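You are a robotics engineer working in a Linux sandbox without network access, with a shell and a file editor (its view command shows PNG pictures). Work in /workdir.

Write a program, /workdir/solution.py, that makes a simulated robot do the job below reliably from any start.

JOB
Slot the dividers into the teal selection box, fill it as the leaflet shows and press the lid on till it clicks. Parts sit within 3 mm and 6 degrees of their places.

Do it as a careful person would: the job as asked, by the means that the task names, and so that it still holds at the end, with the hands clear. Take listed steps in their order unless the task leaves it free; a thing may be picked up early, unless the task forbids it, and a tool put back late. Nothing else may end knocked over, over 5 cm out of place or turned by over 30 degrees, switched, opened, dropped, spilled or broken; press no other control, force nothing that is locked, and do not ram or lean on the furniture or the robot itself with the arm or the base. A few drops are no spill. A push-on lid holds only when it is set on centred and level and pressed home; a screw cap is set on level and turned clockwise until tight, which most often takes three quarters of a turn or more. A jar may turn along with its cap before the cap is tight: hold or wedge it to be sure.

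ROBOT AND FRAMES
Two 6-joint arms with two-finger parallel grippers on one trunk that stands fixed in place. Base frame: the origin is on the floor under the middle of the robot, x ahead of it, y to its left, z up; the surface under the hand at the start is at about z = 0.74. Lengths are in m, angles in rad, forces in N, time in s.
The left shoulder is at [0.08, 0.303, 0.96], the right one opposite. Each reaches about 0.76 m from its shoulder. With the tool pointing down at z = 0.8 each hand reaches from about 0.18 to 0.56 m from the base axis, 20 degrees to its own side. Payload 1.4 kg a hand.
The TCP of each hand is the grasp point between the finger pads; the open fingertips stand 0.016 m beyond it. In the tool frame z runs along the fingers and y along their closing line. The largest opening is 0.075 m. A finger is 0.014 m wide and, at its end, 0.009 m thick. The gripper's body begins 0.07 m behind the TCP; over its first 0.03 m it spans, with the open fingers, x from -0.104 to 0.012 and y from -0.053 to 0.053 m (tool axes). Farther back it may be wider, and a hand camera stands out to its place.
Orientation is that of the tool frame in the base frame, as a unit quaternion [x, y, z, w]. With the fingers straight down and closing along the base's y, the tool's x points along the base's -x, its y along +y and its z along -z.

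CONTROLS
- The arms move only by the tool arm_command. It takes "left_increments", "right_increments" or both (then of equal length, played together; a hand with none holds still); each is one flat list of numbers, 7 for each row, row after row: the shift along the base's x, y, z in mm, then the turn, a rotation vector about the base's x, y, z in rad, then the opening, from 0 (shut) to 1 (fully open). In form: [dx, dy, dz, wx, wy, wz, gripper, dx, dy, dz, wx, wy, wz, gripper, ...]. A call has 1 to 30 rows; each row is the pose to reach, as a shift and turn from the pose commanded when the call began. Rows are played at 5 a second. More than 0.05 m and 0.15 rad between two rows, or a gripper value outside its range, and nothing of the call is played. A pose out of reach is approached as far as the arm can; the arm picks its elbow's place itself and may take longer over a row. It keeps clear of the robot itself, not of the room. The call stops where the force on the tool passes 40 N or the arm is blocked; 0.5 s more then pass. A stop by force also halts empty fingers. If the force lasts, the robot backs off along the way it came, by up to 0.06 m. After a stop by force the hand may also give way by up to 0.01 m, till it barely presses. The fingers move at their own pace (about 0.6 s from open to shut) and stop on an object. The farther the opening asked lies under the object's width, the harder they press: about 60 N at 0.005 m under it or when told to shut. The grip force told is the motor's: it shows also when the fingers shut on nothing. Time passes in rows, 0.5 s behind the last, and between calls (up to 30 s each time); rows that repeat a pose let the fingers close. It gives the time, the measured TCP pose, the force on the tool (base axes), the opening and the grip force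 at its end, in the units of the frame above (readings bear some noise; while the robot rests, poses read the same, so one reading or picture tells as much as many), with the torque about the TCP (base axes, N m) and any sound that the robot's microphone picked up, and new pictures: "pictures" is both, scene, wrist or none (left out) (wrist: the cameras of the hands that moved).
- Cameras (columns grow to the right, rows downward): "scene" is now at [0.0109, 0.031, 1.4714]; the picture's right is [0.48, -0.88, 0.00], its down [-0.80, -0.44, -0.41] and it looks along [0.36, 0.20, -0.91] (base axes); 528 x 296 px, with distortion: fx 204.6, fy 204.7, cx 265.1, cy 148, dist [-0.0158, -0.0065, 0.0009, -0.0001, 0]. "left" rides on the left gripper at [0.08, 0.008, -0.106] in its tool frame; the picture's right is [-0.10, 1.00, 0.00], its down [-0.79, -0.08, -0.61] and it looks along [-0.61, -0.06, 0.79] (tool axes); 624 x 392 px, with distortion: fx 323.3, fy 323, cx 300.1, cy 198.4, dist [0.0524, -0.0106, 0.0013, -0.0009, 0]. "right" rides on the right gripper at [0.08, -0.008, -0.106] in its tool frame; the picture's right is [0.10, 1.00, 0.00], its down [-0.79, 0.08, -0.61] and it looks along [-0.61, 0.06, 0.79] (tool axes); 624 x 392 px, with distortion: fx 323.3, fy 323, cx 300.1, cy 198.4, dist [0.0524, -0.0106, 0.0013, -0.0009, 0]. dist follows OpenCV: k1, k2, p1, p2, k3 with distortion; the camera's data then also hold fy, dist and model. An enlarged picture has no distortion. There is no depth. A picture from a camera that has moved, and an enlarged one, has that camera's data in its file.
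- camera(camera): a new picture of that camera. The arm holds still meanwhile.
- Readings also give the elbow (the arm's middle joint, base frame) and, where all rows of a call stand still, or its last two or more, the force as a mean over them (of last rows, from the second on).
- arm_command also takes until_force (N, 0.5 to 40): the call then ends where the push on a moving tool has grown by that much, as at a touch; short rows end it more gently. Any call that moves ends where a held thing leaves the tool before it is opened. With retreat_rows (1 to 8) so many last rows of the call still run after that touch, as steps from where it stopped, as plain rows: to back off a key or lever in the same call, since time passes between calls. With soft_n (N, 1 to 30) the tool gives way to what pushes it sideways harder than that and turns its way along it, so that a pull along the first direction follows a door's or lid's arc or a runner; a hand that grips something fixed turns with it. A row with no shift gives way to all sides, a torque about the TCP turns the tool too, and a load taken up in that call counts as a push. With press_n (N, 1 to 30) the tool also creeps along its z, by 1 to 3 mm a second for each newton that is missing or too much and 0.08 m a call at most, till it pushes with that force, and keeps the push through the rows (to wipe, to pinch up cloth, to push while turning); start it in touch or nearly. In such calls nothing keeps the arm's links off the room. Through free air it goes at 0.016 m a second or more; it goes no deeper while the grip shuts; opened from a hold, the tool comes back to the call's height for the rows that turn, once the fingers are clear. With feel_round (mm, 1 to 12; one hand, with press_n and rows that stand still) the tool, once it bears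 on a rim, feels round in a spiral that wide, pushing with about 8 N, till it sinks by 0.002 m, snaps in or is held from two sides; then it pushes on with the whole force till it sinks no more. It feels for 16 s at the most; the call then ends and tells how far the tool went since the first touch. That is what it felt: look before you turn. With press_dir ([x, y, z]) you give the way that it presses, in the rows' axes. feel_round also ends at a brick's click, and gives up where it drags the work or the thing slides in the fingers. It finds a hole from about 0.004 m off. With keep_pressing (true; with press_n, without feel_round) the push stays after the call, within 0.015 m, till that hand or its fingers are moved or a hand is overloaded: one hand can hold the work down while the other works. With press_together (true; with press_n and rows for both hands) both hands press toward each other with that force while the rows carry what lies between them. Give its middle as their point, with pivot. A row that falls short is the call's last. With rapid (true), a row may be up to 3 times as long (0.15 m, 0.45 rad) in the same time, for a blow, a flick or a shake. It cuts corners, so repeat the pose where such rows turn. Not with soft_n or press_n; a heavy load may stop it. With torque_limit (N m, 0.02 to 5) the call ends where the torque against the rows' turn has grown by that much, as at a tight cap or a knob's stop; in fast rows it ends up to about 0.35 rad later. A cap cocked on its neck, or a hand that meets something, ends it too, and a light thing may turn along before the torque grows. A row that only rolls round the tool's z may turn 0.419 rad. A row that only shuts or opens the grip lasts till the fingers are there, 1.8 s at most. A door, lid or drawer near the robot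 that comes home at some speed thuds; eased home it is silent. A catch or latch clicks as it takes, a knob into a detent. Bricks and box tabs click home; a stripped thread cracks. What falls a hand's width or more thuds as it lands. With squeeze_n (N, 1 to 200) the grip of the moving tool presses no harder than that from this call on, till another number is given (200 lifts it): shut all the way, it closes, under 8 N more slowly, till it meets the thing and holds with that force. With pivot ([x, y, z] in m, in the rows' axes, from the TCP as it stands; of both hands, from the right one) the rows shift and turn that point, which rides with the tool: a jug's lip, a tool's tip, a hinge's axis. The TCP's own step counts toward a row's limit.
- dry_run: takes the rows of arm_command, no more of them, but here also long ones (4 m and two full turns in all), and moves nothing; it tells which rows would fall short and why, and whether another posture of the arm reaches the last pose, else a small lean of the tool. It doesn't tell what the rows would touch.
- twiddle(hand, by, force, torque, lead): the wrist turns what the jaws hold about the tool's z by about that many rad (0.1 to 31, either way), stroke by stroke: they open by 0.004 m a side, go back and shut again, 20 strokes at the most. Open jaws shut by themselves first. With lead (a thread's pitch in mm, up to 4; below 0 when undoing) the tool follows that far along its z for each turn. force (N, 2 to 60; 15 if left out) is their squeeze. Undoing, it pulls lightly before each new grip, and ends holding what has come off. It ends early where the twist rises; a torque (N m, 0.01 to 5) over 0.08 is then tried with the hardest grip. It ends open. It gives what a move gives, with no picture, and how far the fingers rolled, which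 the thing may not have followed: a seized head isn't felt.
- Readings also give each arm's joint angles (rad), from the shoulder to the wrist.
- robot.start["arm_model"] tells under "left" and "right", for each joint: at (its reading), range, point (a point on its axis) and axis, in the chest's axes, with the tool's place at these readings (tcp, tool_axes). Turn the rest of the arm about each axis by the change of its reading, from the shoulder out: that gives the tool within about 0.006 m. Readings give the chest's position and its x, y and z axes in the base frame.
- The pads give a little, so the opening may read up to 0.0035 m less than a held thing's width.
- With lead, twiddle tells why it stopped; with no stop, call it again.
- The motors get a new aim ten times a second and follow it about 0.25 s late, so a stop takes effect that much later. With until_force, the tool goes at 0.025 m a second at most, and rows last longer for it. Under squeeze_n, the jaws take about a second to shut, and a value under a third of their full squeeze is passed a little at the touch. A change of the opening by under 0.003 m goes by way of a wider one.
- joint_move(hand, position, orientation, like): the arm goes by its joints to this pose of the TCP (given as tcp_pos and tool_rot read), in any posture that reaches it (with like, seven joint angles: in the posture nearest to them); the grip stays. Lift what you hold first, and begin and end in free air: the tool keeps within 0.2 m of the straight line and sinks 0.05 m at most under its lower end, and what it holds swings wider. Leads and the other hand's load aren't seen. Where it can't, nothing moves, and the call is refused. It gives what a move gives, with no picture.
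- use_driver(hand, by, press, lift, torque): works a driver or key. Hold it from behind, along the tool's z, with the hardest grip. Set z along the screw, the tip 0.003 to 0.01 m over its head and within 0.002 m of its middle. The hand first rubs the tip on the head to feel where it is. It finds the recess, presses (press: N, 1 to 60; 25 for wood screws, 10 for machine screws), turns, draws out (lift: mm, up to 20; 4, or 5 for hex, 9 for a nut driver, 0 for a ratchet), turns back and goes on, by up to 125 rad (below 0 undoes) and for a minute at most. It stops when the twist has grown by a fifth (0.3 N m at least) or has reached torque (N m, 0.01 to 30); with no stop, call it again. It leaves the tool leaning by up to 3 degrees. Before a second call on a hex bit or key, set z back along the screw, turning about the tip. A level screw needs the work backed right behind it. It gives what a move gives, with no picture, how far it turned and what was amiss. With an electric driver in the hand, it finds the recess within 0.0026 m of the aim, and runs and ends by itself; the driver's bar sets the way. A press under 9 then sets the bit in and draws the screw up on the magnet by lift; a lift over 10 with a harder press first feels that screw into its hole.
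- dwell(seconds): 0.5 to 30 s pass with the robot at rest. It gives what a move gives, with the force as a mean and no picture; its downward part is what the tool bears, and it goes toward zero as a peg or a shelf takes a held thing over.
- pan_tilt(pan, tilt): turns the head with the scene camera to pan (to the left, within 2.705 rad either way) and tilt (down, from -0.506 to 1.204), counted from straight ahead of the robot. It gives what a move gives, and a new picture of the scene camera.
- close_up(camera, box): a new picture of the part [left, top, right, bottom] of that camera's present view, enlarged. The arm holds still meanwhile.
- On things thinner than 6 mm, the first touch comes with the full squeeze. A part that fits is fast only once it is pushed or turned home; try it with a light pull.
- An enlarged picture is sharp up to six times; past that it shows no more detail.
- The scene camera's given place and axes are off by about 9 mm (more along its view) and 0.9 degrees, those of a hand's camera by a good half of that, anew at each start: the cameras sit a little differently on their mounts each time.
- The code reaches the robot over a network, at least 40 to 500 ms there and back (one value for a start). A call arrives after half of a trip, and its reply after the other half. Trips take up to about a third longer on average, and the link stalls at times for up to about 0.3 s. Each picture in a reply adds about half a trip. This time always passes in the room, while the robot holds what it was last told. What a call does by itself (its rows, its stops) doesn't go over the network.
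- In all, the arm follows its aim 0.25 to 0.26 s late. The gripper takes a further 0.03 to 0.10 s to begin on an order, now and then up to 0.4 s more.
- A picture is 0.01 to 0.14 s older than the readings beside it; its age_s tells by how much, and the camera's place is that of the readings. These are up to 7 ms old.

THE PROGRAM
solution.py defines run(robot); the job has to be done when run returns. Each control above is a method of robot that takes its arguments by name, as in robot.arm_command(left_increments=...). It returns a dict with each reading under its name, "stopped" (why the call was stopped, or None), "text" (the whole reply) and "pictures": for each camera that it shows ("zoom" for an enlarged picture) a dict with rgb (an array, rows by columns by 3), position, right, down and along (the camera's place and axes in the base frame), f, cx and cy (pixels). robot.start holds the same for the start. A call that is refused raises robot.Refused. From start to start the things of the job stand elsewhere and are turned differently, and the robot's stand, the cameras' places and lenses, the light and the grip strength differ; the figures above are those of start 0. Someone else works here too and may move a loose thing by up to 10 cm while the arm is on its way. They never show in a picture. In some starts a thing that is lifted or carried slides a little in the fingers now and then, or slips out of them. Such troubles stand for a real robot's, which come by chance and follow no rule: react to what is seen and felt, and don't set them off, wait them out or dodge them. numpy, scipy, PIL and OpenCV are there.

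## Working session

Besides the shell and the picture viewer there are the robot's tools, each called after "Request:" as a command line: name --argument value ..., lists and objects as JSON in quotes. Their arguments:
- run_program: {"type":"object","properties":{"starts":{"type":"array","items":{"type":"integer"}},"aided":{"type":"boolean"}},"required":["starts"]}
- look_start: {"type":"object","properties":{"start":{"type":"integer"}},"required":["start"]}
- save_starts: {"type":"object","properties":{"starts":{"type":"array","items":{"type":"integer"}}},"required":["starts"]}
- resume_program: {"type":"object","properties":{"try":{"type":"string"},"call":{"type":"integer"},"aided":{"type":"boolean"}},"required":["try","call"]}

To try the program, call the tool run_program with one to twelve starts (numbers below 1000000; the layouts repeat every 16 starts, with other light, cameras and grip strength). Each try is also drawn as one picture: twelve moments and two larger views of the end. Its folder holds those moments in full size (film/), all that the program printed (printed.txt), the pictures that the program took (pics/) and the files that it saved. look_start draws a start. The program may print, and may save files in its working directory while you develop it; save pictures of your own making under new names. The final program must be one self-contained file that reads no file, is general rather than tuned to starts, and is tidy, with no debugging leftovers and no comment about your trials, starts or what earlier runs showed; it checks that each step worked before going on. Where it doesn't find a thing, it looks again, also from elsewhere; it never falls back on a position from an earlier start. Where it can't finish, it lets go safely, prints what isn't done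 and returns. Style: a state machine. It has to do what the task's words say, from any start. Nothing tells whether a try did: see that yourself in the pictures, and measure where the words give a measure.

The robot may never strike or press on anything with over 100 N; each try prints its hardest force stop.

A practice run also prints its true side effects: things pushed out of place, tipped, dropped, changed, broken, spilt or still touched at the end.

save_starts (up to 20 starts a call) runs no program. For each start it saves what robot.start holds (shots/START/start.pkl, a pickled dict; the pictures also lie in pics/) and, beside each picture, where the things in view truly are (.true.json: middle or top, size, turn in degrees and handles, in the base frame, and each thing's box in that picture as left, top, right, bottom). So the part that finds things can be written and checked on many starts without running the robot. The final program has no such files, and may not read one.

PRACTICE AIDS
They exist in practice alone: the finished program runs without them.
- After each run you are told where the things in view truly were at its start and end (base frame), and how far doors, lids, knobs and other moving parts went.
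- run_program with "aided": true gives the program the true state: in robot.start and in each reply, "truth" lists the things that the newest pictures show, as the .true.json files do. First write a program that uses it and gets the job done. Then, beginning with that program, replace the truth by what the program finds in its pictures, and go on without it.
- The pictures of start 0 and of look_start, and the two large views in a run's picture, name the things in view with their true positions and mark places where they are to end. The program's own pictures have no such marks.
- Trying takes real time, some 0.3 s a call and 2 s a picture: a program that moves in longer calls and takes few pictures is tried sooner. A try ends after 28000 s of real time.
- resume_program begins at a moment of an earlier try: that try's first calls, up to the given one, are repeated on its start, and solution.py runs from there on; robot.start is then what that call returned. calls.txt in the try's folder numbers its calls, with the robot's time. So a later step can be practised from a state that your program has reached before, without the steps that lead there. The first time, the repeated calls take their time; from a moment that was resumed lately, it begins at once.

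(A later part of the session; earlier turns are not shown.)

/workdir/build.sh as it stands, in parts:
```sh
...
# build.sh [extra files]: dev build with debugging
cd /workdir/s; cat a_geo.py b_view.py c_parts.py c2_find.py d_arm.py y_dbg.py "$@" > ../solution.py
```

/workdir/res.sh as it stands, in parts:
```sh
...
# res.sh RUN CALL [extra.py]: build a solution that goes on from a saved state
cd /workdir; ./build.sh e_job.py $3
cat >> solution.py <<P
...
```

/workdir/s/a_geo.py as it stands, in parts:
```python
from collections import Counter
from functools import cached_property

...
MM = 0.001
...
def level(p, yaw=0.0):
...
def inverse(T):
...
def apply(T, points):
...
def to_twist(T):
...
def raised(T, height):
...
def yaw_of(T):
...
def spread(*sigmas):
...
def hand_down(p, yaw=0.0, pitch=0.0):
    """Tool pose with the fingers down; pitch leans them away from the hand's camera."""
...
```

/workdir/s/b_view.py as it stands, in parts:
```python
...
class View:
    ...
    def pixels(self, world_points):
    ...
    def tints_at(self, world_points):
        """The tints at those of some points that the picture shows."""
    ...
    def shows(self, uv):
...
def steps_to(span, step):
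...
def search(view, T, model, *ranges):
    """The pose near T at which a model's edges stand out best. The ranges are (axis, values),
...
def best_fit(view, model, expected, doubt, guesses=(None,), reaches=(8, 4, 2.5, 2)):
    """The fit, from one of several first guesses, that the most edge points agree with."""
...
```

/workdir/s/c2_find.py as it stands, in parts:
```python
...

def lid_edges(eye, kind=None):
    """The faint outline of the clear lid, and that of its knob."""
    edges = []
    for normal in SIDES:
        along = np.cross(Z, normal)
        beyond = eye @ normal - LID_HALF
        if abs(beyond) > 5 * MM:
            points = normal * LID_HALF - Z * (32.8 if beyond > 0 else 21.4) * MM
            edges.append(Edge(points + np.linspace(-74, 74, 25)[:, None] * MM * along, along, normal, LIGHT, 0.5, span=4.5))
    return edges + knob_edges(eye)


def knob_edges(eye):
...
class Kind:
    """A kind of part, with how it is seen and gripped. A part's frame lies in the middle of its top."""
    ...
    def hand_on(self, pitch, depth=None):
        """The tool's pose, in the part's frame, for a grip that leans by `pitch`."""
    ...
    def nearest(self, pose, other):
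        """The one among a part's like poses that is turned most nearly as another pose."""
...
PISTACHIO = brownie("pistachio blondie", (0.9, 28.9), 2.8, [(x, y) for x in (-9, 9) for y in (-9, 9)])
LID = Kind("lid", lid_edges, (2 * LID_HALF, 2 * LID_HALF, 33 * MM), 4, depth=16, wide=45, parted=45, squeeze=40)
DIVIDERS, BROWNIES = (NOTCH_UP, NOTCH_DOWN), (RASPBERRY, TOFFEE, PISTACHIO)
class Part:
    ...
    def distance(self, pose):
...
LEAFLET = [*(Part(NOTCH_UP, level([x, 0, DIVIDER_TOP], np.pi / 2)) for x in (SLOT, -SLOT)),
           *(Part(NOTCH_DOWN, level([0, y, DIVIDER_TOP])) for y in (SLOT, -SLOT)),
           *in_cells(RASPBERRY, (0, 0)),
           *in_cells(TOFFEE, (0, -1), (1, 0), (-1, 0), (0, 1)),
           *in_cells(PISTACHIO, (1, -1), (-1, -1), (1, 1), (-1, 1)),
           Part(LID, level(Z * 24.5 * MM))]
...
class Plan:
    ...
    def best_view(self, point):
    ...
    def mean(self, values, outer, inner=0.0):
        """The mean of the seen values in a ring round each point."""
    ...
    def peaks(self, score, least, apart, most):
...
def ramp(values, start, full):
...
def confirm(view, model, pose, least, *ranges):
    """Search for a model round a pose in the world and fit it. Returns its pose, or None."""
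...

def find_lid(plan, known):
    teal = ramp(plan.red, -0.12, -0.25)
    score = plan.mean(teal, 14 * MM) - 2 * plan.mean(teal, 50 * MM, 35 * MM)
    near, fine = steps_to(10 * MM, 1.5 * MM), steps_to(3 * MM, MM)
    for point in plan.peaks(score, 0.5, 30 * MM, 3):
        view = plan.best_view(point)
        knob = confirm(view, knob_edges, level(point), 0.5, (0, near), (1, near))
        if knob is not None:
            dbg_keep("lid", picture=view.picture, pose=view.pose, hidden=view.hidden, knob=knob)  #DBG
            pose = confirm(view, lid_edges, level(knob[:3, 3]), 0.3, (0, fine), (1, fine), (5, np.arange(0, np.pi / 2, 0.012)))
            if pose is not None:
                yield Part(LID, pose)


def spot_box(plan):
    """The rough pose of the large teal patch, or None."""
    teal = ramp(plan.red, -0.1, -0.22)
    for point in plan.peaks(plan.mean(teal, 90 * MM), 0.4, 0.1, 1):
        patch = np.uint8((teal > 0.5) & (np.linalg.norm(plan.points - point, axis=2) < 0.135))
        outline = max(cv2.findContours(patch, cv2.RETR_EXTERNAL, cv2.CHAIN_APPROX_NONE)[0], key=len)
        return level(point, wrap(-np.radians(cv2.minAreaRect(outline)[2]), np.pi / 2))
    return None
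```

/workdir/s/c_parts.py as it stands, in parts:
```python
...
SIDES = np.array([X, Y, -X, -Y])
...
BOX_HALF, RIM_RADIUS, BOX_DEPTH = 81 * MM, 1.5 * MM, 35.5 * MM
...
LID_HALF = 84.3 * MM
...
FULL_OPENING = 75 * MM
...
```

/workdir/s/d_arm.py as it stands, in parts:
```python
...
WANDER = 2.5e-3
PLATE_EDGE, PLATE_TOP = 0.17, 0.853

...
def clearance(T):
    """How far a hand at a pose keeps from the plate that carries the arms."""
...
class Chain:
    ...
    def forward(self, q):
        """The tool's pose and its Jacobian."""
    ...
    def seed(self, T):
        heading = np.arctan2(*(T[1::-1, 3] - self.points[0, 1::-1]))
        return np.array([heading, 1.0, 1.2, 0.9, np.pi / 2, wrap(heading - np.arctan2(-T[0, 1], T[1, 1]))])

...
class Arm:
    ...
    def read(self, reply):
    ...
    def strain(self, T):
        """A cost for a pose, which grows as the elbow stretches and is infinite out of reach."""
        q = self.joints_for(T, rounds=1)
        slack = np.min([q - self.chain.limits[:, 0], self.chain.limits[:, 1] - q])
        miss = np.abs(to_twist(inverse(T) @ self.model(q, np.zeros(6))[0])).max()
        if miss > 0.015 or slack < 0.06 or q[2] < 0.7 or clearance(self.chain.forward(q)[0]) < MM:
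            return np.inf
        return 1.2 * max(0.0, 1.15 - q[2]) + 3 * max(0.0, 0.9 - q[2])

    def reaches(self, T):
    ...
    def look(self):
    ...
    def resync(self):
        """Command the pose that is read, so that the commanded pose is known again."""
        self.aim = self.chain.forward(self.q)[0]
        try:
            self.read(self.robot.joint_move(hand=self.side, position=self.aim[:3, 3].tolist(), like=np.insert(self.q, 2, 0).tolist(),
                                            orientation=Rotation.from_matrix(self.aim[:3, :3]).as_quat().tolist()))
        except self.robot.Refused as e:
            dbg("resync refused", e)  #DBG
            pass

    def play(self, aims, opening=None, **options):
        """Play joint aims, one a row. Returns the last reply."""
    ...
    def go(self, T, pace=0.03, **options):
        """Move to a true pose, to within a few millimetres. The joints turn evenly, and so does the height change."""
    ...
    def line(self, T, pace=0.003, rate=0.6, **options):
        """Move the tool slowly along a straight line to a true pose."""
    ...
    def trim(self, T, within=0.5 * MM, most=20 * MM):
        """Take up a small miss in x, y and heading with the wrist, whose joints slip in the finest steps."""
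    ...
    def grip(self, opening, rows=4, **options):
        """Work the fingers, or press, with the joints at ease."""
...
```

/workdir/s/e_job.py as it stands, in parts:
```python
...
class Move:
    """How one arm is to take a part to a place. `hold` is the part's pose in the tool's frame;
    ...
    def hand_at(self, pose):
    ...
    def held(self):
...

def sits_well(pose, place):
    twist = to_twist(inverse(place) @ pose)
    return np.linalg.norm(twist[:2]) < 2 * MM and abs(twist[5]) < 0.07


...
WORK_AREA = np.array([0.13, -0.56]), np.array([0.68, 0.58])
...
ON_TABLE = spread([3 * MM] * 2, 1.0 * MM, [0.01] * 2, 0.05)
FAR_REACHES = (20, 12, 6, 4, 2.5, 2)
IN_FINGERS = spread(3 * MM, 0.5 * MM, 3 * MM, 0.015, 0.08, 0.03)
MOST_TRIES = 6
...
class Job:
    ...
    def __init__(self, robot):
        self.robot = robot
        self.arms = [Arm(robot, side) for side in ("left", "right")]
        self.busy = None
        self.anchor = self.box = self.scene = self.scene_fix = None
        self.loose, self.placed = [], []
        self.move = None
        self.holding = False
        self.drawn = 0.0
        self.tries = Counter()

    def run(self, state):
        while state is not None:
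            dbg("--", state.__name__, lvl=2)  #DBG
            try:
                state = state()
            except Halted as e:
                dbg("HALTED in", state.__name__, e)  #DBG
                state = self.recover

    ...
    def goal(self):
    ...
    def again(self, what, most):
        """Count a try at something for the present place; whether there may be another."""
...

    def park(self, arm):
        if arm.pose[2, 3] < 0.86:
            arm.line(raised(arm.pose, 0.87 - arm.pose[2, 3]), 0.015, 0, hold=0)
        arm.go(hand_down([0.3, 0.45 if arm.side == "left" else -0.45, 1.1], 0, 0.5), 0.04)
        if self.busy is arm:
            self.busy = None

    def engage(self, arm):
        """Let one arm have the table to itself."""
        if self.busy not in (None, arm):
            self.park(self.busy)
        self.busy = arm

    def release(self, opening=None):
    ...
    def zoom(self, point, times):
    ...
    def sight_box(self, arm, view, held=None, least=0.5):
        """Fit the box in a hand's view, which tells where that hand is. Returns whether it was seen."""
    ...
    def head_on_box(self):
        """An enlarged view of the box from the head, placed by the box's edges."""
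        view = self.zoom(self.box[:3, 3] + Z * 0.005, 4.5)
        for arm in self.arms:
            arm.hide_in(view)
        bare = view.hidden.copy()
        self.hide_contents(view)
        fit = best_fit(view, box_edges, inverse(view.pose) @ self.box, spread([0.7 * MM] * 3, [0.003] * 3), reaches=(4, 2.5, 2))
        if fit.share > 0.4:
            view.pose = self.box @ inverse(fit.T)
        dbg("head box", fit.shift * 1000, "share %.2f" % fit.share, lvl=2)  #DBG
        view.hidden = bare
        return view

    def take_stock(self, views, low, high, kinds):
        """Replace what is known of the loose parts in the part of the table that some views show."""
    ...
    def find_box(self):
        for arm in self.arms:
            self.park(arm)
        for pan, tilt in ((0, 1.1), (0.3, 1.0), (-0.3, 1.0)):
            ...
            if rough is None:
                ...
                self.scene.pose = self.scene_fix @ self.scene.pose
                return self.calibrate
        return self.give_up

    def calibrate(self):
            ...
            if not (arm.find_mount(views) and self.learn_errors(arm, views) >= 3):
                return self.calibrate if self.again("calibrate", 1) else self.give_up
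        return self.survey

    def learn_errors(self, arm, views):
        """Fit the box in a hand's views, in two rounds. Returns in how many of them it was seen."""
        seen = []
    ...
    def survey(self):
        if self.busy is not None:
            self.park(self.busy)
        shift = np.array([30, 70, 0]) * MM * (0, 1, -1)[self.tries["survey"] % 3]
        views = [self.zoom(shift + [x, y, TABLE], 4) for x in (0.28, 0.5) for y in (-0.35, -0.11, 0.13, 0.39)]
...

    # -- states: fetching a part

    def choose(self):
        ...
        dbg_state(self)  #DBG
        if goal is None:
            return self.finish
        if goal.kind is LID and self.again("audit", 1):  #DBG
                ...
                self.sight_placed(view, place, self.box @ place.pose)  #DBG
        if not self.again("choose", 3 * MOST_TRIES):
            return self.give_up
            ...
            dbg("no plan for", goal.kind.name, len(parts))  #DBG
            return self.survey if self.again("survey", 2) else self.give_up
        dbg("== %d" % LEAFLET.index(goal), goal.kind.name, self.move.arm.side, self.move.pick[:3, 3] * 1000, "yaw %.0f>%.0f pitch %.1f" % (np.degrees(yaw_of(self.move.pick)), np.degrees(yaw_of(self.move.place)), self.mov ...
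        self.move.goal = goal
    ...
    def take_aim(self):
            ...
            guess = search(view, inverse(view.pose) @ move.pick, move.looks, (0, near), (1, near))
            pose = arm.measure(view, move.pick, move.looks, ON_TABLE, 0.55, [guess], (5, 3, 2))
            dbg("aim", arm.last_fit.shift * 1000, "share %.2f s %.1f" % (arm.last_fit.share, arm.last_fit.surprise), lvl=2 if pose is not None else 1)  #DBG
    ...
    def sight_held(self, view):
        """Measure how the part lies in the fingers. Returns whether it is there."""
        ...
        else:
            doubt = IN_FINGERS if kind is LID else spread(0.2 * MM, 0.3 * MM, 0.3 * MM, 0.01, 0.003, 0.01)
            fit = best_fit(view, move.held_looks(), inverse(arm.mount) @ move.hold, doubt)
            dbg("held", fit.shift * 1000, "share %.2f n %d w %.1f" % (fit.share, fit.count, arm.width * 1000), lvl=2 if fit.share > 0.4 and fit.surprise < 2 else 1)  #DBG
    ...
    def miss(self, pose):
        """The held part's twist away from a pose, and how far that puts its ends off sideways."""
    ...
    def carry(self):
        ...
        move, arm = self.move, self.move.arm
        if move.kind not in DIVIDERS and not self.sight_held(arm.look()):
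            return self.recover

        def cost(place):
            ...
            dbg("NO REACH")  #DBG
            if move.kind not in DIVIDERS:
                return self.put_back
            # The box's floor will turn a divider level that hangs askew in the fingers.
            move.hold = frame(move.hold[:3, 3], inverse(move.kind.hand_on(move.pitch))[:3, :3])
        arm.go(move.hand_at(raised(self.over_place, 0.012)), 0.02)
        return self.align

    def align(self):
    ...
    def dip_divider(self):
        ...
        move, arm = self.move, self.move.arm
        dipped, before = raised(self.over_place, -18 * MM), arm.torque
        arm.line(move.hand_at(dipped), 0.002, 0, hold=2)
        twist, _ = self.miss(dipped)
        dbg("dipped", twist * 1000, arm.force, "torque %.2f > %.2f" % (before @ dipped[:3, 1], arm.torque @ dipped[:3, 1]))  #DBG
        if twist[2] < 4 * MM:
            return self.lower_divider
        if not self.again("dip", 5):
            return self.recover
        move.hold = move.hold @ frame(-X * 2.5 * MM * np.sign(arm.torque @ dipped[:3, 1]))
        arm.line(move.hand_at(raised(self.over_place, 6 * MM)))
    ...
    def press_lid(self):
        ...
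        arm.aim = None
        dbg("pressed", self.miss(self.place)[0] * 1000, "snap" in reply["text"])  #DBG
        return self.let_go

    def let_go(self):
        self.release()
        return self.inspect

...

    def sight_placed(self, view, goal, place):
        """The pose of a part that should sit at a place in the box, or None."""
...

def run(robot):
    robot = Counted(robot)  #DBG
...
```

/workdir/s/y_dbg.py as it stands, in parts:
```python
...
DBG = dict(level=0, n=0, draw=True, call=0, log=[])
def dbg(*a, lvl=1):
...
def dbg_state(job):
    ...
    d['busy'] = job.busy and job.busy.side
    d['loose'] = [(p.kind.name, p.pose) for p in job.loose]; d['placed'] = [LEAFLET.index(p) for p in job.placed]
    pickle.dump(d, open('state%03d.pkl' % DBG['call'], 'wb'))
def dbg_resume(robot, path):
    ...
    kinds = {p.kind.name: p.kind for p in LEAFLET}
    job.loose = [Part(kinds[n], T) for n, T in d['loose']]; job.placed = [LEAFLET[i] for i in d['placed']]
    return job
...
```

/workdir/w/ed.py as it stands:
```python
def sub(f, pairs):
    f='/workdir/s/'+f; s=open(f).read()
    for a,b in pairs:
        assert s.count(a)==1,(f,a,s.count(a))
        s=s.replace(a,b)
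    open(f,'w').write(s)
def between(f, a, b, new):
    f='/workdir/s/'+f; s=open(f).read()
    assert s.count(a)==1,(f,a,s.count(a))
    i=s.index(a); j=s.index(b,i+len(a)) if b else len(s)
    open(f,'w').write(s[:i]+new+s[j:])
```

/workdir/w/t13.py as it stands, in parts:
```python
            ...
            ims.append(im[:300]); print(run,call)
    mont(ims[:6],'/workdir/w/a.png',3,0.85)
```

```bash
cd /workdir; python3 - <<'E'
import sys,re; sys.path.insert(0,'/workdir/w')
from ed import *
sub('d_arm.py',[('PLATE_EDGE, PLATE_TOP = 0.17, 0.853','PLATE_EDGE, PLATE_TOP = 0.171, 0.856'),('clearance(self.chain.forward(q)[0]) < MM','clearance(self.chain.forward(q)[0]) < 0'),
('''        try:
            self.read(self.robot.joint_move(hand=self.side, position=self.aim[:3, 3].tolist(), like=np.insert(self.q, 2, 0).tolist(),
                                            orientation=Rotation.from_matrix(self.aim[:3, :3]).as_quat().tolist()))
        except self.robot.Refused as e:
            dbg("resync refused", e)  #DBG
            pass
''','''        with suppress(self.robot.Refused):
            self.read(self.robot.joint_move(hand=self.side, position=self.aim[:3, 3].tolist(),
                                            orientation=Rotation.from_matrix(self.aim[:3, :3]).as_quat().tolist(),
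                                            like=np.insert(self.q, 2, 0).tolist()))
''')])
sub('a_geo.py',[('from functools','from contextlib import suppress\nfrom functools')])
between('c2_find.py','def lid_edges(','    heading = np.arctan2','''def knob_edges(eye, kind):
    """The outline of the teal knob on the clear lid."""
''')
sub('c2_find.py',[('Kind("lid", lid_edges,','Kind("lid", knob_edges,')])
between('c2_find.py','def find_lid(','def spot_box(','''def square_lid(view, pose, span):
    """Turn the lid's pose, by up to `span`, till the faint lines of its rim run true along its sides.
    Returns the pose, and how many times better than elsewhere the lines run there."""
    along, across = steps_to(72 * MM, 2 * MM)[:, None, None], LID_HALF + np.arange(-7, 5.1, 0.5)[:, None] * MM
    bands = np.array([normal * across + np.cross(Z, normal) * along - Z * 25 * MM for normal in SIDES])
    light = cv2.GaussianBlur(view.rgb.mean(2), (0, 0), 0.7)
    poses, scores = [pose @ level(0, yaw) for yaw in steps_to(span, 0.009)], []
    for T in poses:
        uv = view.pixels(apply(T, bands))
        strips = map_coordinates(light, [uv[..., 1], uv[..., 0]], order=1)
        slopes = (strips[..., 2:] - strips[..., :-2]) * view.shows(uv).all(2, keepdims=True)
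        scores.append(np.mean(slopes / (np.abs(slopes) + 1.5), 1).var(1).sum())
    dbg("square lid", "%.1f deg, %.1f" % (np.degrees(steps_to(span, 0.009)[np.argmax(scores)]), max(scores) / (np.median(scores) + 1e-9)))  #DBG
    return poses[np.argmax(scores)], max(scores) / (np.median(scores) + 1e-9)


def find_lid(plan, known):
    teal = ramp(plan.red, -0.12, -0.25)
    score = plan.mean(teal, 14 * MM) - 2 * plan.mean(teal, 50 * MM, 35 * MM)
    near = steps_to(10 * MM, 1.5 * MM)
    for point in plan.peaks(score, 0.5, 30 * MM, 3):
        view = plan.best_view(point)
        knob = confirm(view, LID.model(), level(point), 0.5, (0, near), (1, near))
        if knob is None:
            continue
        for part in known:
            if part.kind is LID and part.distance(knob) < 15 * MM:
                return [Part(LID, square_lid(view, level(knob[:3, 3], yaw_of(part.pose)), 0.12)[0])]
        pose, clearness = square_lid(view, knob, np.pi / 4)
        if clearness > 2.5:
            return [Part(LID, pose)]
    return []


''')

sub('e_job.py',[
('def sits_well(pose, place):','def sits_well(pose, place, within):'),
('np.linalg.norm(twist[:2]) < 2 * MM and','np.linalg.norm(twist[:2]) < within and'),
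('''        self.loose, self.placed = [], []
''','''        self.loose, self.placed, self.audited = [], {}, set()
        self.fresh_start = self.find_box
'''),
('            except Halted as e:\n','            except (Halted, self.robot.Refused) as e:\n'),
('''    def park(self, arm):
        if arm.pose[2, 3] < 0.86:''','''    def park(self):
        """Take the arm that is at work away from the table."""
        arm = self.busy
        if arm is None:
            return
        if arm.pose[2, 3] < 0.86:'''),
('''        if self.busy is arm:
            self.busy = None
''','''        self.busy = None
'''),
('''        if self.busy not in (None, arm):
            self.park(self.busy)
''','''        if self.busy is not arm:
            self.park()
'''),
('''        for arm in self.arms:
            self.park(arm)
''','''        for arm in self.arms:
            self.engage(arm)
        self.park()
'''),
('''                return self.calibrate
        return self.give_up''','''                self.fresh_start = self.calibrate
                return self.calibrate
        return self.give_up'''),
('''else self.give_up
        return self.survey

    def learn''','''else self.give_up
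        self.fresh_start = self.survey
        return self.survey

    def learn'''),
('''        if self.busy is not None:
            self.park(self.busy)
        shift''','''        """Find the loose parts with the head's camera."""
        self.park()
        shift'''),
('''    # -- states: fetching a part
''','''    def sweep(self):
        """Look over the table with the hands' cameras for a part that the head doesn't see."""
        for y, yaw in ((0.38, 0.2), (0.14, 0.0), (0.2, -0.9), (-0.2, 0.9), (-0.14, 0.0), (-0.38, -0.2)):
            arm, T = self.arms[y < 0], hand_down([0.27, y, 0.93], yaw)
            if arm.reaches(T):
                self.engage(arm)
                arm.go(T, opening=FULL_OPENING)
                self.take_stock([arm.look()], *WORK_AREA, [self.goal.kind])
                if any(part.kind is self.goal.kind for part in self.loose):
                    break
        return self.choose

    # -- states: fetching a part
'''),
('''            return self.survey if self.again("survey", 2) else self.give_up
''','''            return self.survey if self.again("survey", 2) else self.sweep if self.again("sweep", 2) else self.give_up
'''),
('''        if not self.again("dip", 5):
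            return self.recover
''','''        if not self.again("dip", 5 * (1 + self.tries["recover"])):
            return self.recover
'''),
('np.sign(arm.torque @ dipped[:3, 1])','np.sign(arm.torque @ dipped[:3, 1] - 0.07)'),
('''        dipped, before = raised(self.over_place, -18 * MM), arm.torque
''','''        dipped = raised(self.over_place, -18 * MM)
'''),('''"torque %.2f > %.2f" % (before @ dipped[:3, 1], arm.torque @ dipped[:3, 1])''','''"torque %.2f" % (arm.torque @ dipped[:3, 1])'''),
('''        if move.kind not in DIVIDERS and not self.sight_held(arm.look()):
            return self.recover
''','''        if move.kind not in DIVIDERS:
            view = arm.look()
            if not self.sight_held(view):
                return self.recover
            if move.kind is LID and Part(LID, move.held).distance(self.box) > 2 * BOX_HALF:
                move.hold = inverse(arm.pose) @ square_lid(view, move.held, 0.12)[0]
'''),
('''            doubt = IN_FINGERS if kind is LID else spread(0.2 * MM, 0.3 * MM, 0.3 * MM, 0.01, 0.003, 0.01)
''','''            doubt = KNOB_IN_FINGERS if kind is LID else DIVIDER_IN_FINGERS
'''),
('FAR_REACHES = (20','KNOB_IN_FINGERS = spread(MM, 0.3 * MM, 0.5 * MM, 0.003, 0.01, 0.001)\nDIVIDER_IN_FINGERS = spread(0.2 * MM, 0.3 * MM, 0.3 * MM, 0.01, 0.003, 0.01)\nFAR_REACHES = (20'),
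('''ON_TABLE, 0.55, [guess]''','''ON_TABLE, 0.45 if kind is LID else 0.55, [guess]'''),
('''        dbg("pressed", self.miss(self.place)[0] * 1000, "snap" in reply["text"])  #DBG
        return self.let_go
''','''        dbg("pressed", self.miss(self.place)[0] * 1000, "snap" in reply["text"])  #DBG
        if self.miss(self.place)[0][2] < (3 if "snap" in reply["text"] else -2) * MM:
            return self.let_go
        arm.line(move.hand_at(raised(self.over_place, 12 * MM)), 0.004, 0)
        return self.align if self.again("press", 1) else self.put_back
'''),
])
between('e_job.py','''        if goal is None:
            return self.finish''','''        if not self.again("choose"''','''        due = {place for place in self.placed if place.kind not in DIVIDERS} - self.audited
        if due and (goal is None or goal.kind is LID):
            return self.audit
        if goal is None:
            return self.finish
''')
between('e_job.py','    def sight_placed(','def run(robot)','''    def sight_placed(self, view, move):
        """The pose of a part that should sit at its place in the box, or None."""
        kind, place = move.kind, move.kind.nearest(self.box @ move.goal.pose, move.place)
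        model = kind.model(boxed=True) if kind in BROWNIES else kind.model()
        expected = inverse(view.pose) @ place
        guesses = [expected]
        if kind in BROWNIES:
            near = steps_to(6 * MM, MM)
            guesses.append(search(view, expected, model, (0, near), (1, near), (5, steps_to(0.28, 0.07))))
        doubt = spread([4 * MM] * 2, 0.3 * MM, [0.003] * 2, 0.1 if kind in BROWNIES else 0.01)
        fit = best_fit(view, model, expected, doubt, guesses, (5, 3, 2, 2))
        dbg("placed", kind.name[:7], move.goal.pose[:2, 3] * 1000, "world", (place[:3, :3] @ fit.shift[:3] * 1000)[:2], "%.1f deg" % np.degrees(fit.shift[5]), "share %.2f" % fit.share)  #DBG
        return view.pose @ fit.T if fit.share > (0.5 if kind in BROWNIES else 0.35) else None

    def inspect(self):
        """See that the part sits in its place, from the hand or else from the head."""
        move, arm, kind = self.move, self.move.arm, self.move.kind
        arm.grip(FULL_OPENING, 3)
        view = arm.look()
        self.placed[move.goal] = move
        self.sight_box(arm, view, least=0.25 if kind is LID else 0.5)
        seen = self.sight_placed(view, move)
        if seen is None:
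            self.park()
            view = self.head_on_box()
            seen = self.sight_placed(view, move)
        if seen is None and self.shows_teal(view, move.goal) != (kind is LID):
            dbg("NOT THERE")  #DBG
            del self.placed[move.goal]
            return self.survey
        if kind in BROWNIES and seen is not None and not sits_well(seen, self.place, 2 * MM) and self.again("nudge", 4):
            move.pick = seen
            return self.nudge
        self.tries.clear()
        return self.choose

    def shows_teal(self, view, place):
        """Whether a view is mostly teal where the top of a part belongs."""
        reach = 8 * MM if place.kind is LID else 0.4 * place.kind.size[0]
        tints = view.tints_at(apply(self.box @ place.pose, np.linspace(-reach, reach, 21)[:, None] * X))
        return len(tints) > 0 and np.median(tints[:, 0]) < -0.12

    def nudge(self):
        """Slide a brownie to the middle of its cell with the fingertips on its top."""
        move, arm, kind = self.move, self.move.arm, self.move.kind
        move.hold = inverse(kind.hand_on(move.pitch, 2 * MM))
        if self.busy is not arm:
            return self.revisit
        arm.grip(14 * MM, 3)
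        for height in (24 * MM, 10 * MM):
            arm.line(move.hand_at(raised(move.pick, height)), 0.004)
        arm.trim(move.hand_at(move.pick), 1.5 * MM)
        arm.line(move.hand_at(move.pick), 0.002, 0)
        dbg("nudge", self.miss(move.pick)[0] * 1000, arm.force)  #DBG
        touch = inverse(move.pick) @ arm.pose
        arm.trim(self.place @ touch)
        dbg("nudged", to_twist(inverse(self.place @ touch) @ arm.pose) * 1000, arm.force)  #DBG
        arm.line(raised(arm.pose, 0.05), 0.008, 0, hold=0)
        return self.inspect

    def audit(self):
        """With the hands away, see from the head that the brownies, or the lid, still sit in their places."""
        self.park()
        view = self.head_on_box()
        for place, move in self.placed.items():
            if place.kind not in DIVIDERS and place not in self.audited:
                self.audited.add(place)
                self.move, seen = move, self.sight_placed(view, move)
                if seen is None or not sits_well(seen, self.place, 2.4 * MM):
                    return self.revisit
        return self.choose

    def revisit(self):
        """Bring the hand back over a placed part for a close look."""
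        move = self.move
        dbg("REVISIT")  #DBG
        self.engage(move.arm)
        move.arm.go(raised(self.place @ move.kind.hand_on(move.pitch), 0.06), opening=FULL_OPENING)
        return self.inspect

    # -- states: setbacks and the end

    def recover(self):
        """After a stop or a doubt: rise clear, and go on with the part if it is still held."""
        move, arm = self.move, self.busy
        if arm is None or not self.again("recover", MOST_TRIES):
            return self.give_up
        dbg("RECOVER", arm.width * 1000, arm.pose[:3, 3] * 1000)  #DBG
        arm.look()  #DBG
        if self.box is not None: self.zoom(arm.pose[:3, 3], 3)  #DBG
        self.holding = self.holding and move.gripped
        if not self.holding:
            arm.grip(max(arm.opening, arm.width + 8 * MM))
        if arm.pose[2, 3] < 0.85:
            arm.line(raised(arm.pose, 0.855 - arm.pose[2, 3]), 0.006, 0)
        if not self.holding:
            return self.fresh_start
        if move.kind in DIVIDERS:
            return self.show_divider
        return self.carry if self.tries["recover"] % 3 else self.put_back

    def set_down(self):
        """Set the held part down where it was taken from."""
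        move, arm = self.move, self.move.arm
        T = move.hand_at(move.pick)
        if not arm.reaches(T):
            T = move.pick @ move.kind.hand_on(move.pitch)
        arm.line(raised(arm.pose, max(0.0, 0.85 - arm.pose[2, 3])), 0.006, 0)
        arm.go(raised(T, 0.06), 0.02)
        arm.line(T, 0.004, 0)
        self.release(move.kind.wide)

    def put_back(self):
        """Set the held part down, to take it afresh."""
        dbg("PUT BACK")  #DBG
        self.set_down()
        self.loose.append(self.move.part)
        return self.choose

    def give_up(self):
        with suppress(Halted, self.robot.Refused):
            if self.holding:
                self.set_down()
        with suppress(Halted, self.robot.Refused):
            if self.busy is not None:
                self.busy.grip(max(self.busy.opening, self.busy.width + 8 * MM))
            self.park()
        missing = Counter(place.kind.name for place in LEAFLET if place not in self.placed)
        print("Not done:", ", ".join(f"{count} x {name}" for name, count in missing.items()) or "the last check")
        return None

    def finish(self):
        self.park()
        print("The box is filled and its lid is on.")
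        return None


''')
sub('y_dbg.py',[("d['placed'] = [LEAFLET.index(p) for p in job.placed]","d['placed'] = [(LEAFLET.index(p), m.arm.side, m.place, m.pitch) for p, m in job.placed.items()]; d['audited'] = set(); d['fresh_start'] = None"),
("job.placed = [LEAFLET[i] for i in d['placed']]","""job.placed = {}; job.fresh_start = job.survey
    for e in d['placed']:
        i, side, place, pitch = e if isinstance(e, tuple) else (e, 'left', job.box, 0)
        m = Move(job.arms[side == 'right'], LEAFLET[i], place, place, pitch); m.goal = LEAFLET[i]; job.placed[LEAFLET[i]] = m""")])
E
./build.sh e_job.py; python3 w/lint.py
```

```text
undefined set()
attrs {'self.STEP', 'plan.STEP', 'kind.dots', 'self.__dict__', 'kind.dot_radius', 'arm.__dict__', 'kind.layers'}
unused {'truth', 'dbg_resume', 'dbg_keep', '_'}
```

Request:
run_program --starts '[49,50,51,52,53,54,55,57]'

```text
start 49: the program ran to its end; ended at 794 s after 384 calls; force stops 0; side effects: none; picture: runs/035_start49/film.png
truly, at the start (base frame, m): cream divider middle [0.285, -0.28, 0.759], turned -89.0 degrees; cream divider middle [0.318, -0.279, 0.759], turned -89.0 degrees; cream divider middle [0.351, -0.279, 0.759], turned -89.0 degrees; cream divider middle [0.384, -0.278, 0.759], turned -89.0 degrees; raspberry brownie middle [0.369, 0.183, 0.759], turned -102.0 degrees; toffee brownie middle [0.407, 0.32, 0.759], turned -109.0 degrees; toffee brownie middle [0.474, 0.29, 0.759], turned -138.0 degrees; toffee brownie middle [0.553, 0.28, 0.759], turned -107.0 degrees; toffee brownie middle [0.535, 0.212, 0.759], turned -102.0 degrees; pistachio blondie middle [0.388, 0.252, 0.759], turned -109.0 degrees; pistachio blondie middle [0.461, 0.232, 0.759], turned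 -104.0 degrees; pistachio blondie middle [0.443, 0.163, 0.759], turned -107.0 degrees; pistachio blondie middle [0.516, 0.143, 0.759], turned -102.0 degrees; clear lid middle [0.52, -0.245, 0.756], turned -165.0 degrees; pink tip cover middle [0.346, 0.51, 0.761], turned -90.0 degrees; white screw ring middle [0.346, 0.57, 0.753], turned -90.0 degrees
truly, at the end (base frame, m): cream divider middle [0.364, -0.014, 0.761], turned -90.0 degrees; cream divider middle [0.417, -0.014, 0.761], turned -90.0 degrees; cream divider middle [0.39, -0.04, 0.761], turned 0.0 degrees; cream divider middle [0.39, 0.013, 0.761], turned 0.0 degrees; raspberry brownie middle [0.389, -0.015, 0.765], turned -90.0 degrees; toffee brownie middle [0.337, -0.015, 0.765], turned -90.0 degrees; toffee brownie middle [0.39, -0.066, 0.765], turned 180.0 degrees; toffee brownie middle [0.39, 0.038, 0.765], turned -90.0 degrees; toffee brownie middle [0.442, -0.014, 0.765], turned -90.0 degrees; pistachio blondie middle [0.338, 0.038, 0.765], turned -90.0 degrees; pistachio blondie middle [0.441, 0.038, 0.765], turned -90.0 degrees; pistachio blondie middle [0.338, -0.066, 0.765], turned -90.0 degrees; pistachio blondie middle [0.443, -0.065, 0.765], turned -90.0 degrees; clear lid middle [0.39, -0.014, 0.793], turned 180.0 degrees; pink tip cover middle [0.346, 0.51, 0.761], turned -90.0 degrees; orange tip cover middle [0.409, 0.51, 0.761], turned -90.0 degrees
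The box is filled and its lid is on.

start 50: the program ran to its end; ended at 840 s after 438 calls; force stops 0; side effects: sel bite2 broken; picture: runs/035_start50/film.png
truly, at the start (base frame, m): cream divider middle [0.233, -0.203, 0.759], turned -77.0 degrees; cream divider middle [0.266, -0.195, 0.759], turned -77.0 degrees; cream divider middle [0.298, -0.188, 0.759], turned -77.0 degrees; cream divider middle [0.33, -0.18, 0.759], turned -77.0 degrees; raspberry brownie middle [0.301, 0.283, 0.759], turned 165.0 degrees; toffee brownie middle [0.344, 0.434, 0.759], turned -114.0 degrees; toffee brownie middle [0.415, 0.408, 0.759], turned -109.0 degrees; toffee brownie middle [0.487, 0.381, 0.759], turned -112.0 degrees; toffee brownie middle [0.462, 0.315, 0.759], turned -107.0 degrees; pistachio blondie middle [0.307, 0.356, 0.759], turned -74.0 degrees; pistachio blondie middle [0.396, 0.353, 0.759], turned 171.0 degrees; pistachio blondie middle [0.366, 0.274, 0.759], turned -112.0 degrees; pistachio blondie middle [0.438, 0.248, 0.759], turned -107.0 degrees; clear lid middle [0.463, -0.215, 0.756], turned 5.0 degrees; brownie tray middle [0.391, 0.341, 0.745], turned -110.0 degrees; teal selection box middle [0.34, 0.035, 0.765], turned -90.0 degrees
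truly, at the end (base frame, m): cream divider middle [0.314, 0.035, 0.761], turned 90.0 degrees; cream divider middle [0.367, 0.036, 0.761], turned -90.0 degrees; cream divider middle [0.34, 0.009, 0.761], turned 0.0 degrees; cream divider middle [0.34, 0.062, 0.761], turned 0.0 degrees; raspberry brownie middle [0.34, 0.035, 0.765], turned -180.0 degrees; toffee brownie middle [0.287, 0.035, 0.765], turned -90.0 degrees; toffee brownie middle [0.343, 0.09, 0.765], turned 90.0 degrees; toffee brownie middle [0.392, 0.035, 0.765], turned -90.0 degrees; toffee brownie middle [0.34, -0.017, 0.765], turned -90.0 degrees; pistachio blondie middle [0.288, 0.089, 0.765], turned -90.0 degrees; pistachio blondie middle [0.391, 0.088, 0.765], turned -180.0 degrees; pistachio blondie middle [0.288, -0.017, 0.765], turned -90.0 degrees; pistachio blondie middle [0.392, -0.016, 0.765], turned -90.0 degrees; clear lid middle [0.34, 0.036, 0.793], turned 0.0 degrees; pink tip cover middle [0.296, 0.56, 0.761], turned -90.0 degrees; orange tip cover middle [0.359, 0.56, 0.761], turned -90.0 degrees
The box is filled and its lid is on.

start 51: the program ran to its end; ended at 934 s after 420 calls; force stops 0; side effects: none; picture: runs/035_start51/film.png
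truly, at the start (base frame, m): 
truly, at the end (base frame, m): cream divider middle [0.314, -0.015, 0.761], turned -90.0 degrees; cream divider middle [0.367, -0.015, 0.761], turned -90.0 degrees; cream divider middle [0.341, -0.041, 0.761], turned 0.0 degrees; cream divider middle [0.34, 0.012, 0.761], turned 0.0 degrees; raspberry brownie middle [0.34, -0.015, 0.765], turned 90.0 degrees; toffee brownie middle [0.342, -0.066, 0.765], turned -90.0 degrees; toffee brownie middle [0.287, -0.015, 0.765], turned 180.0 degrees; toffee brownie middle [0.392, -0.015, 0.765], turned -90.0 degrees; toffee brownie middle [0.34, 0.039, 0.765], turned 0.0 degrees; pistachio blondie middle [0.393, -0.068, 0.765], turned -90.0 degrees; pistachio blondie middle [0.288, -0.067, 0.765], turned -90.0 degrees; pistachio blondie middle [0.393, 0.038, 0.765], turned 180.0 degrees; pistachio blondie middle [0.287, 0.037, 0.765], turned 0.0 degrees; clear lid middle [0.34, -0.015, 0.793], turned -90.0 degrees; pink tip cover middle [0.296, 0.51, 0.761], turned -90.0 degrees; orange tip cover middle [0.359, 0.51, 0.761], turned -90.0 degrees
The box is filled and its lid is on.

start 52: the program ran to its end; ended at 1090 s after 599 calls; force stops 0; side effects: sel bite4 broken; picture: runs/035_start52/film.png
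truly, at the start (base frame, m): cream divider middle [0.302, -0.12, 0.759], turned -96.0 degrees; cream divider middle [0.334, -0.124, 0.759], turned -96.0 degrees; cream divider middle [0.367, -0.127, 0.759], turned -96.0 degrees; cream divider middle [0.4, -0.13, 0.759], turned -96.0 degrees; raspberry brownie middle [0.385, 0.324, 0.759], turned 85.0 degrees; toffee brownie middle [0.34, 0.46, 0.759], turned 152.0 degrees; toffee brownie middle [0.421, 0.482, 0.759], turned -84.0 degrees; toffee brownie middle [0.507, 0.471, 0.759], turned -86.0 degrees; toffee brownie middle [0.515, 0.4, 0.759], turned -81.0 degrees; pistachio blondie middle [0.363, 0.385, 0.759], turned -88.0 degrees; pistachio blondie middle [0.442, 0.419, 0.759], turned -22.0 degrees; pistachio blondie middle [0.446, 0.322, 0.759], turned -86.0 degrees; pistachio blondie middle [0.522, 0.33, 0.759], turned -81.0 degrees; clear lid middle [0.551, -0.167, 0.756], turned -96.0 degrees; pink tip cover middle [0.346, 0.61, 0.761], turned -90.0 degrees; teal selection box middle [0.39, 0.085, 0.765], turned -90.0 degrees
truly, at the end (base frame, m): cream divider middle [0.416, 0.086, 0.761], turned -90.0 degrees; cream divider middle [0.363, 0.086, 0.761], turned -90.0 degrees; cream divider middle [0.39, 0.06, 0.761], turned 180.0 degrees; cream divider middle [0.39, 0.112, 0.761], turned 180.0 degrees; raspberry brownie middle [0.39, 0.085, 0.765], turned 89.0 degrees; toffee brownie middle [0.441, 0.085, 0.765], turned 180.0 degrees; toffee brownie middle [0.338, 0.086, 0.765], turned -90.0 degrees; toffee brownie middle [0.389, 0.034, 0.765], turned -90.0 degrees; toffee brownie middle [0.39, 0.138, 0.765], turned -90.0 degrees; pistachio blondie middle [0.337, 0.034, 0.765], turned -90.0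 degrees; pistachio blondie middle [0.337, 0.138, 0.765], turned 0.0 degrees; pistachio blondie middle [0.443, 0.033, 0.765], turned -90.0 degrees; pistachio blondie middle [0.44, 0.138, 0.765], turned -90.0 degrees; clear lid middle [0.39, 0.086, 0.793], turned 0.0 degrees; pink tip cover middle [0.346, 0.61, 0.761], turned -90.0 degrees; brownie tray middle [0.439, 0.393, 0.745], turned -84.0 degrees
The box is filled and its lid is on.

start 53: the program ran to its end; ended at 1563 s after 818 calls; force stops 0; side effects: none; picture: runs/035_start53/film.png
truly, at the start (base frame, m): cream divider middle [0.289, -0.148, 0.759], turned -91.0 degrees; cream divider middle [0.322, -0.149, 0.759], turned -91.0 degrees; cream divider middle [0.355, -0.149, 0.759], turned -91.0 degrees; cream divider middle [0.388, -0.15, 0.759], turned -91.0 degrees; raspberry brownie middle [0.339, 0.28, 0.759], turned -81.0 degrees; toffee brownie middle [0.324, 0.422, 0.759], turned -88.0 degrees; toffee brownie middle [0.399, 0.43, 0.759], turned -83.0 degrees; toffee brownie middle [0.475, 0.438, 0.759], turned -86.0 degrees; toffee brownie middle [0.482, 0.367, 0.759], turned -81.0 degrees; pistachio blondie middle [0.345, 0.351, 0.759], turned 169.0 degrees; pistachio blondie middle [0.407, 0.359, 0.759], turned -83.0 degrees; pistachio blondie middle [0.414, 0.288, 0.759], turned -86.0 degrees; pistachio blondie middle [0.49, 0.296, 0.759], turned -81.0 degrees; clear lid middle [0.537, -0.149, 0.756], turned -159.0 degrees; teal selection box middle [0.39, 0.085, 0.765], turned -90.0 degrees; pink tip cover middle [0.346, 0.61, 0.761], turned -90.0 degrees
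truly, at the end (base frame, m): cream divider middle [0.417, 0.086, 0.761], turned -91.0 degrees; cream divider middle [0.364, 0.086, 0.761], turned -91.0 degrees; cream divider middle [0.391, 0.112, 0.761], turned 0.0 degrees; cream divider middle [0.39, 0.059, 0.761], turned 180.0 degrees; raspberry brownie middle [0.391, 0.087, 0.765], turned -91.0 degrees; toffee brownie middle [0.442, 0.085, 0.765], turned -91.0 degrees; toffee brownie middle [0.338, 0.085, 0.765], turned -90.0 degrees; toffee brownie middle [0.389, 0.137, 0.765], turned -91.0 degrees; toffee brownie middle [0.391, 0.035, 0.765], turned -90.0 degrees; pistachio blondie middle [0.338, 0.138, 0.765], turned -180.0 degrees; pistachio blondie middle [0.442, 0.136, 0.765], turned -90.0 degrees; pistachio blondie middle [0.442, 0.032, 0.765], turned -91.0 degrees; pistachio blondie middle [0.339, 0.033, 0.765], turned -90.0 degrees; clear lid middle [0.39, 0.085, 0.793], turned -90.0 degrees; pink tip cover middle [0.346, 0.61, 0.761], turned -90.0 degrees; orange tip cover middle [0.409, 0.61, 0.761], turned -90.0 degrees
The box is filled and its lid is on.

start 54: the program ran to its end; ended at 1239 s after 589 calls; force stops 0; side effects: sel bite4 broken; picture: runs/035_start54/film.png
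truly, at the start (base frame, m): cream divider middle [0.309, -0.319, 0.759], turned -85.0 degrees; cream divider middle [0.341, -0.316, 0.759], turned -85.0 degrees; cream divider middle [0.374, -0.313, 0.759], turned -85.0 degrees; cream divider middle [0.407, -0.31, 0.759], turned -85.0 degrees; raspberry brownie middle [0.374, 0.093, 0.759], turned -65.0 degrees; toffee brownie middle [0.32, 0.225, 0.759], turned -72.0 degrees; toffee brownie middle [0.391, 0.254, 0.759], turned -67.0 degrees; toffee brownie middle [0.461, 0.282, 0.759], turned -70.0 degrees; toffee brownie middle [0.507, 0.221, 0.759], turned 102.0 degrees; pistachio blondie middle [0.347, 0.159, 0.759], turned -72.0 degrees; pistachio blondie middle [0.418, 0.188, 0.759], turned -67.0 degrees; pistachio blondie middle [0.444, 0.122, 0.759], turned -70.0 degrees; pistachio blondie middle [0.515, 0.151, 0.759], turned -65.0 degrees; clear lid middle [0.525, -0.36, 0.756], turned -90.0 degrees; pink tip cover middle [0.346, 0.41, 0.761], turned -90.0 degrees; white screw ring middle [0.346, 0.47, 0.753], turned -90.0 degrees
truly, at the end (base frame, m): cream divider middle [0.363, -0.115, 0.761], turned -90.0 degrees; cream divider middle [0.416, -0.115, 0.761], turned -90.0 degrees; cream divider middle [0.39, -0.141, 0.761], turned 0.0 degrees; cream divider middle [0.39, -0.088, 0.761], turned 1.0 degrees; raspberry brownie middle [0.39, -0.115, 0.765], turned -90.0 degrees; toffee brownie middle [0.337, -0.115, 0.765], turned -90.0 degrees; toffee brownie middle [0.39, -0.062, 0.765], turned -90.0 degrees; toffee brownie middle [0.444, -0.115, 0.765], turned -89.0 degrees; toffee brownie middle [0.39, -0.169, 0.765], turned 90.0 degrees; pistachio blondie middle [0.443, -0.167, 0.765],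 turned -90.0 degrees; pistachio blondie middle [0.338, -0.063, 0.765], turned -89.0 degrees; pistachio blondie middle [0.337, -0.168, 0.765], turned -90.0 degrees; pistachio blondie middle [0.443, -0.063, 0.765], turned -90.0 degrees; clear lid middle [0.39, -0.115, 0.793], turned -90.0 degrees; pink tip cover middle [0.346, 0.41, 0.761], turned -90.0 degrees; white screw ring middle [0.346, 0.47, 0.753], turned -90.0 degrees
The box is filled and its lid is on.

start 55: the program ran to its end; ended at 830 s after 451 calls; force stops 0; side effects: none; picture: runs/035_start55/film.png
truly, at the start (base frame, m): 
truly, at the end (base frame, m): cream divider middle [0.313, -0.114, 0.761], turned -90.0 degrees; cream divider middle [0.366, -0.115, 0.761], turned -90.0 degrees; cream divider middle [0.34, -0.141, 0.761], turned 180.0 degrees; cream divider middle [0.34, -0.088, 0.761], turned 180.0 degrees; raspberry brownie middle [0.338, -0.114, 0.765], turned -90.0 degrees; toffee brownie middle [0.393, -0.114, 0.765], turned -90.0 degrees; toffee brownie middle [0.339, -0.062, 0.765], turned -90.0 degrees; toffee brownie middle [0.339, -0.167, 0.765], turned 180.0 degrees; toffee brownie middle [0.289, -0.115, 0.765], turned 0.0 degrees; pistachio blondie middle [0.287, -0.169, 0.765], turned -90.0 degrees; pistachio blondie middle [0.288, -0.063, 0.765], turned -180.0 degrees; pistachio blondie middle [0.391, -0.166, 0.765], turned -90.0 degrees; pistachio blondie middle [0.39, -0.063, 0.765], turned -90.0 degrees; clear lid middle [0.34, -0.115, 0.793], turned -90.0 degrees; pink tip cover middle [0.296, 0.41, 0.761], turned -90.0 degrees; orange tip cover middle [0.359, 0.41, 0.761], turned -90.0 degrees
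The box is filled and its lid is on.

start 57: the program ran to its end; ended at 921 s after 497 calls; force stops 0; side effects: none; picture: runs/035_start57/film.png
truly, at the start (base frame, m): 
truly, at the end (base frame, m): cream divider middle [0.415, -0.014, 0.761], turned -90.0 degrees; cream divider middle [0.363, -0.014, 0.761], turned -90.0 degrees; cream divider middle [0.389, 0.013, 0.761], turned 180.0 degrees; cream divider middle [0.389, -0.04, 0.761], turned 180.0 degrees; raspberry brownie middle [0.39, -0.013, 0.765], turned -90.0 degrees; toffee brownie middle [0.336, -0.014, 0.765], turned -90.0 degrees; toffee brownie middle [0.441, -0.013, 0.765], turned -90.0 degrees; toffee brownie middle [0.389, 0.039, 0.765], turned -180.0 degrees; toffee brownie middle [0.388, -0.066, 0.765], turned -91.0 degrees; pistachio blondie middle [0.335, 0.037, 0.765], turned -90.0 degrees; pistachio blondie middle [0.441, 0.037, 0.765], turned -91.0 degrees; pistachio blondie middle [0.337, -0.066, 0.765], turned 180.0 degrees; pistachio blondie middle [0.442, -0.065, 0.765], turned -90.0 degrees; clear lid middle [0.389, -0.014, 0.793], turned 90.0 degrees; pink tip cover middle [0.346, 0.51, 0.761], turned -90.0 degrees; orange tip cover middle [0.409, 0.51, 0.761], turned -90.0 degrees
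The box is filled and its lid is on.
```

```bash
cd /workdir; for s in 49 50 51 52 53 54 55 57; do echo; echo -n "$s: "; grep "== \|dipped\|nudge \[\|HALT\|NO REACH\|no plan\|RECOV\|REVISIT\|BACK\|NOT THERE\|gone\|  ! " runs/035_start$s/dbg.txt | tr -s ' ' | tr -d '[]' | awk '/==/{printf "#%s ", $3; next} /dipped/{if ($5>4) printf "d "; next} /nudge/{printf "N@%s(z%s,F%s) ", $1,$5,$11; next} /snap/{next} {printf "%s@%s ", $2,$1}'; done
```

```text
49: #0 #1 #2 #3 #4 #5 #6 #7 #8 #9 #10 #11 #12 #13 
50: #0 #1 #2 #3 #4 #5 #6 #7 #8 N@274(z3.5,F5.4) N@285(z3.2,F4.8) N@297(z3.1,F4.9) N@306(z3.2,F4.1) #9 #10 #11 #12 #13 
51: #0 #0 #1 #2 #3 #4 #5 #6 #7 #8 #9 #10 #11 #12 #13 
52: #0 BACK@48 #0 #1 #2 #3 #4 #5 !@203 HALTED@203 RECOVER@203 #5 scout:@220 #5 #6 #7 no@313 #8 #9 #10 #11 #12 #13 PUT@550 #13 BACK@565 #13 
53: #0 BACK@44 #0 BACK@57 #0 BACK@64 #0 BACK@74 #0 RECOVER@100 d d RECOVER@141 #1 d d d RECOVER@233 d d d #2 d d RECOVER@330 d #3 BACK@366 #3 d d d RECOVER@418 RECOVER@435 no@454 no@464 no@472 #4 #5 #6 #7 #8 #9 #10 #11 #12 REVISIT@713 REVISIT@719 REVISIT@725 REVISIT@731 REVISIT@737 REVISIT@743 REVISIT@749 REVISIT@755 no@758 no@768 no@776 #13 REVISIT@814 
54: #0 #1 #2 #3 #4 #5 N@215(z4.1,F4.2) N@224(z3.4,F4.8) N@232(z3.9,F4.4) #6 BACK@240 #6 #7 #8 #9 #10 N@406(z5.3,F4.7) N@422(z5.7,F3.8) N@438(z4.5,F4.8) #11 #12 #13 PUT@548 #13 
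55: #0 d #1 #2 #3 #4 #5 #6 #7 #8 #9 #10 #11 #12 #13 BACK@418 #13 
57: #0 #1 #2 d RECOVER@110 #3 d #4 BACK@171 no@173 #4 #5 #6 #7 #8 #9 #10 #11 #12 #13 RECOVER@449 RECOVER@453 RECOVER@457 PUT@459 #13 
```

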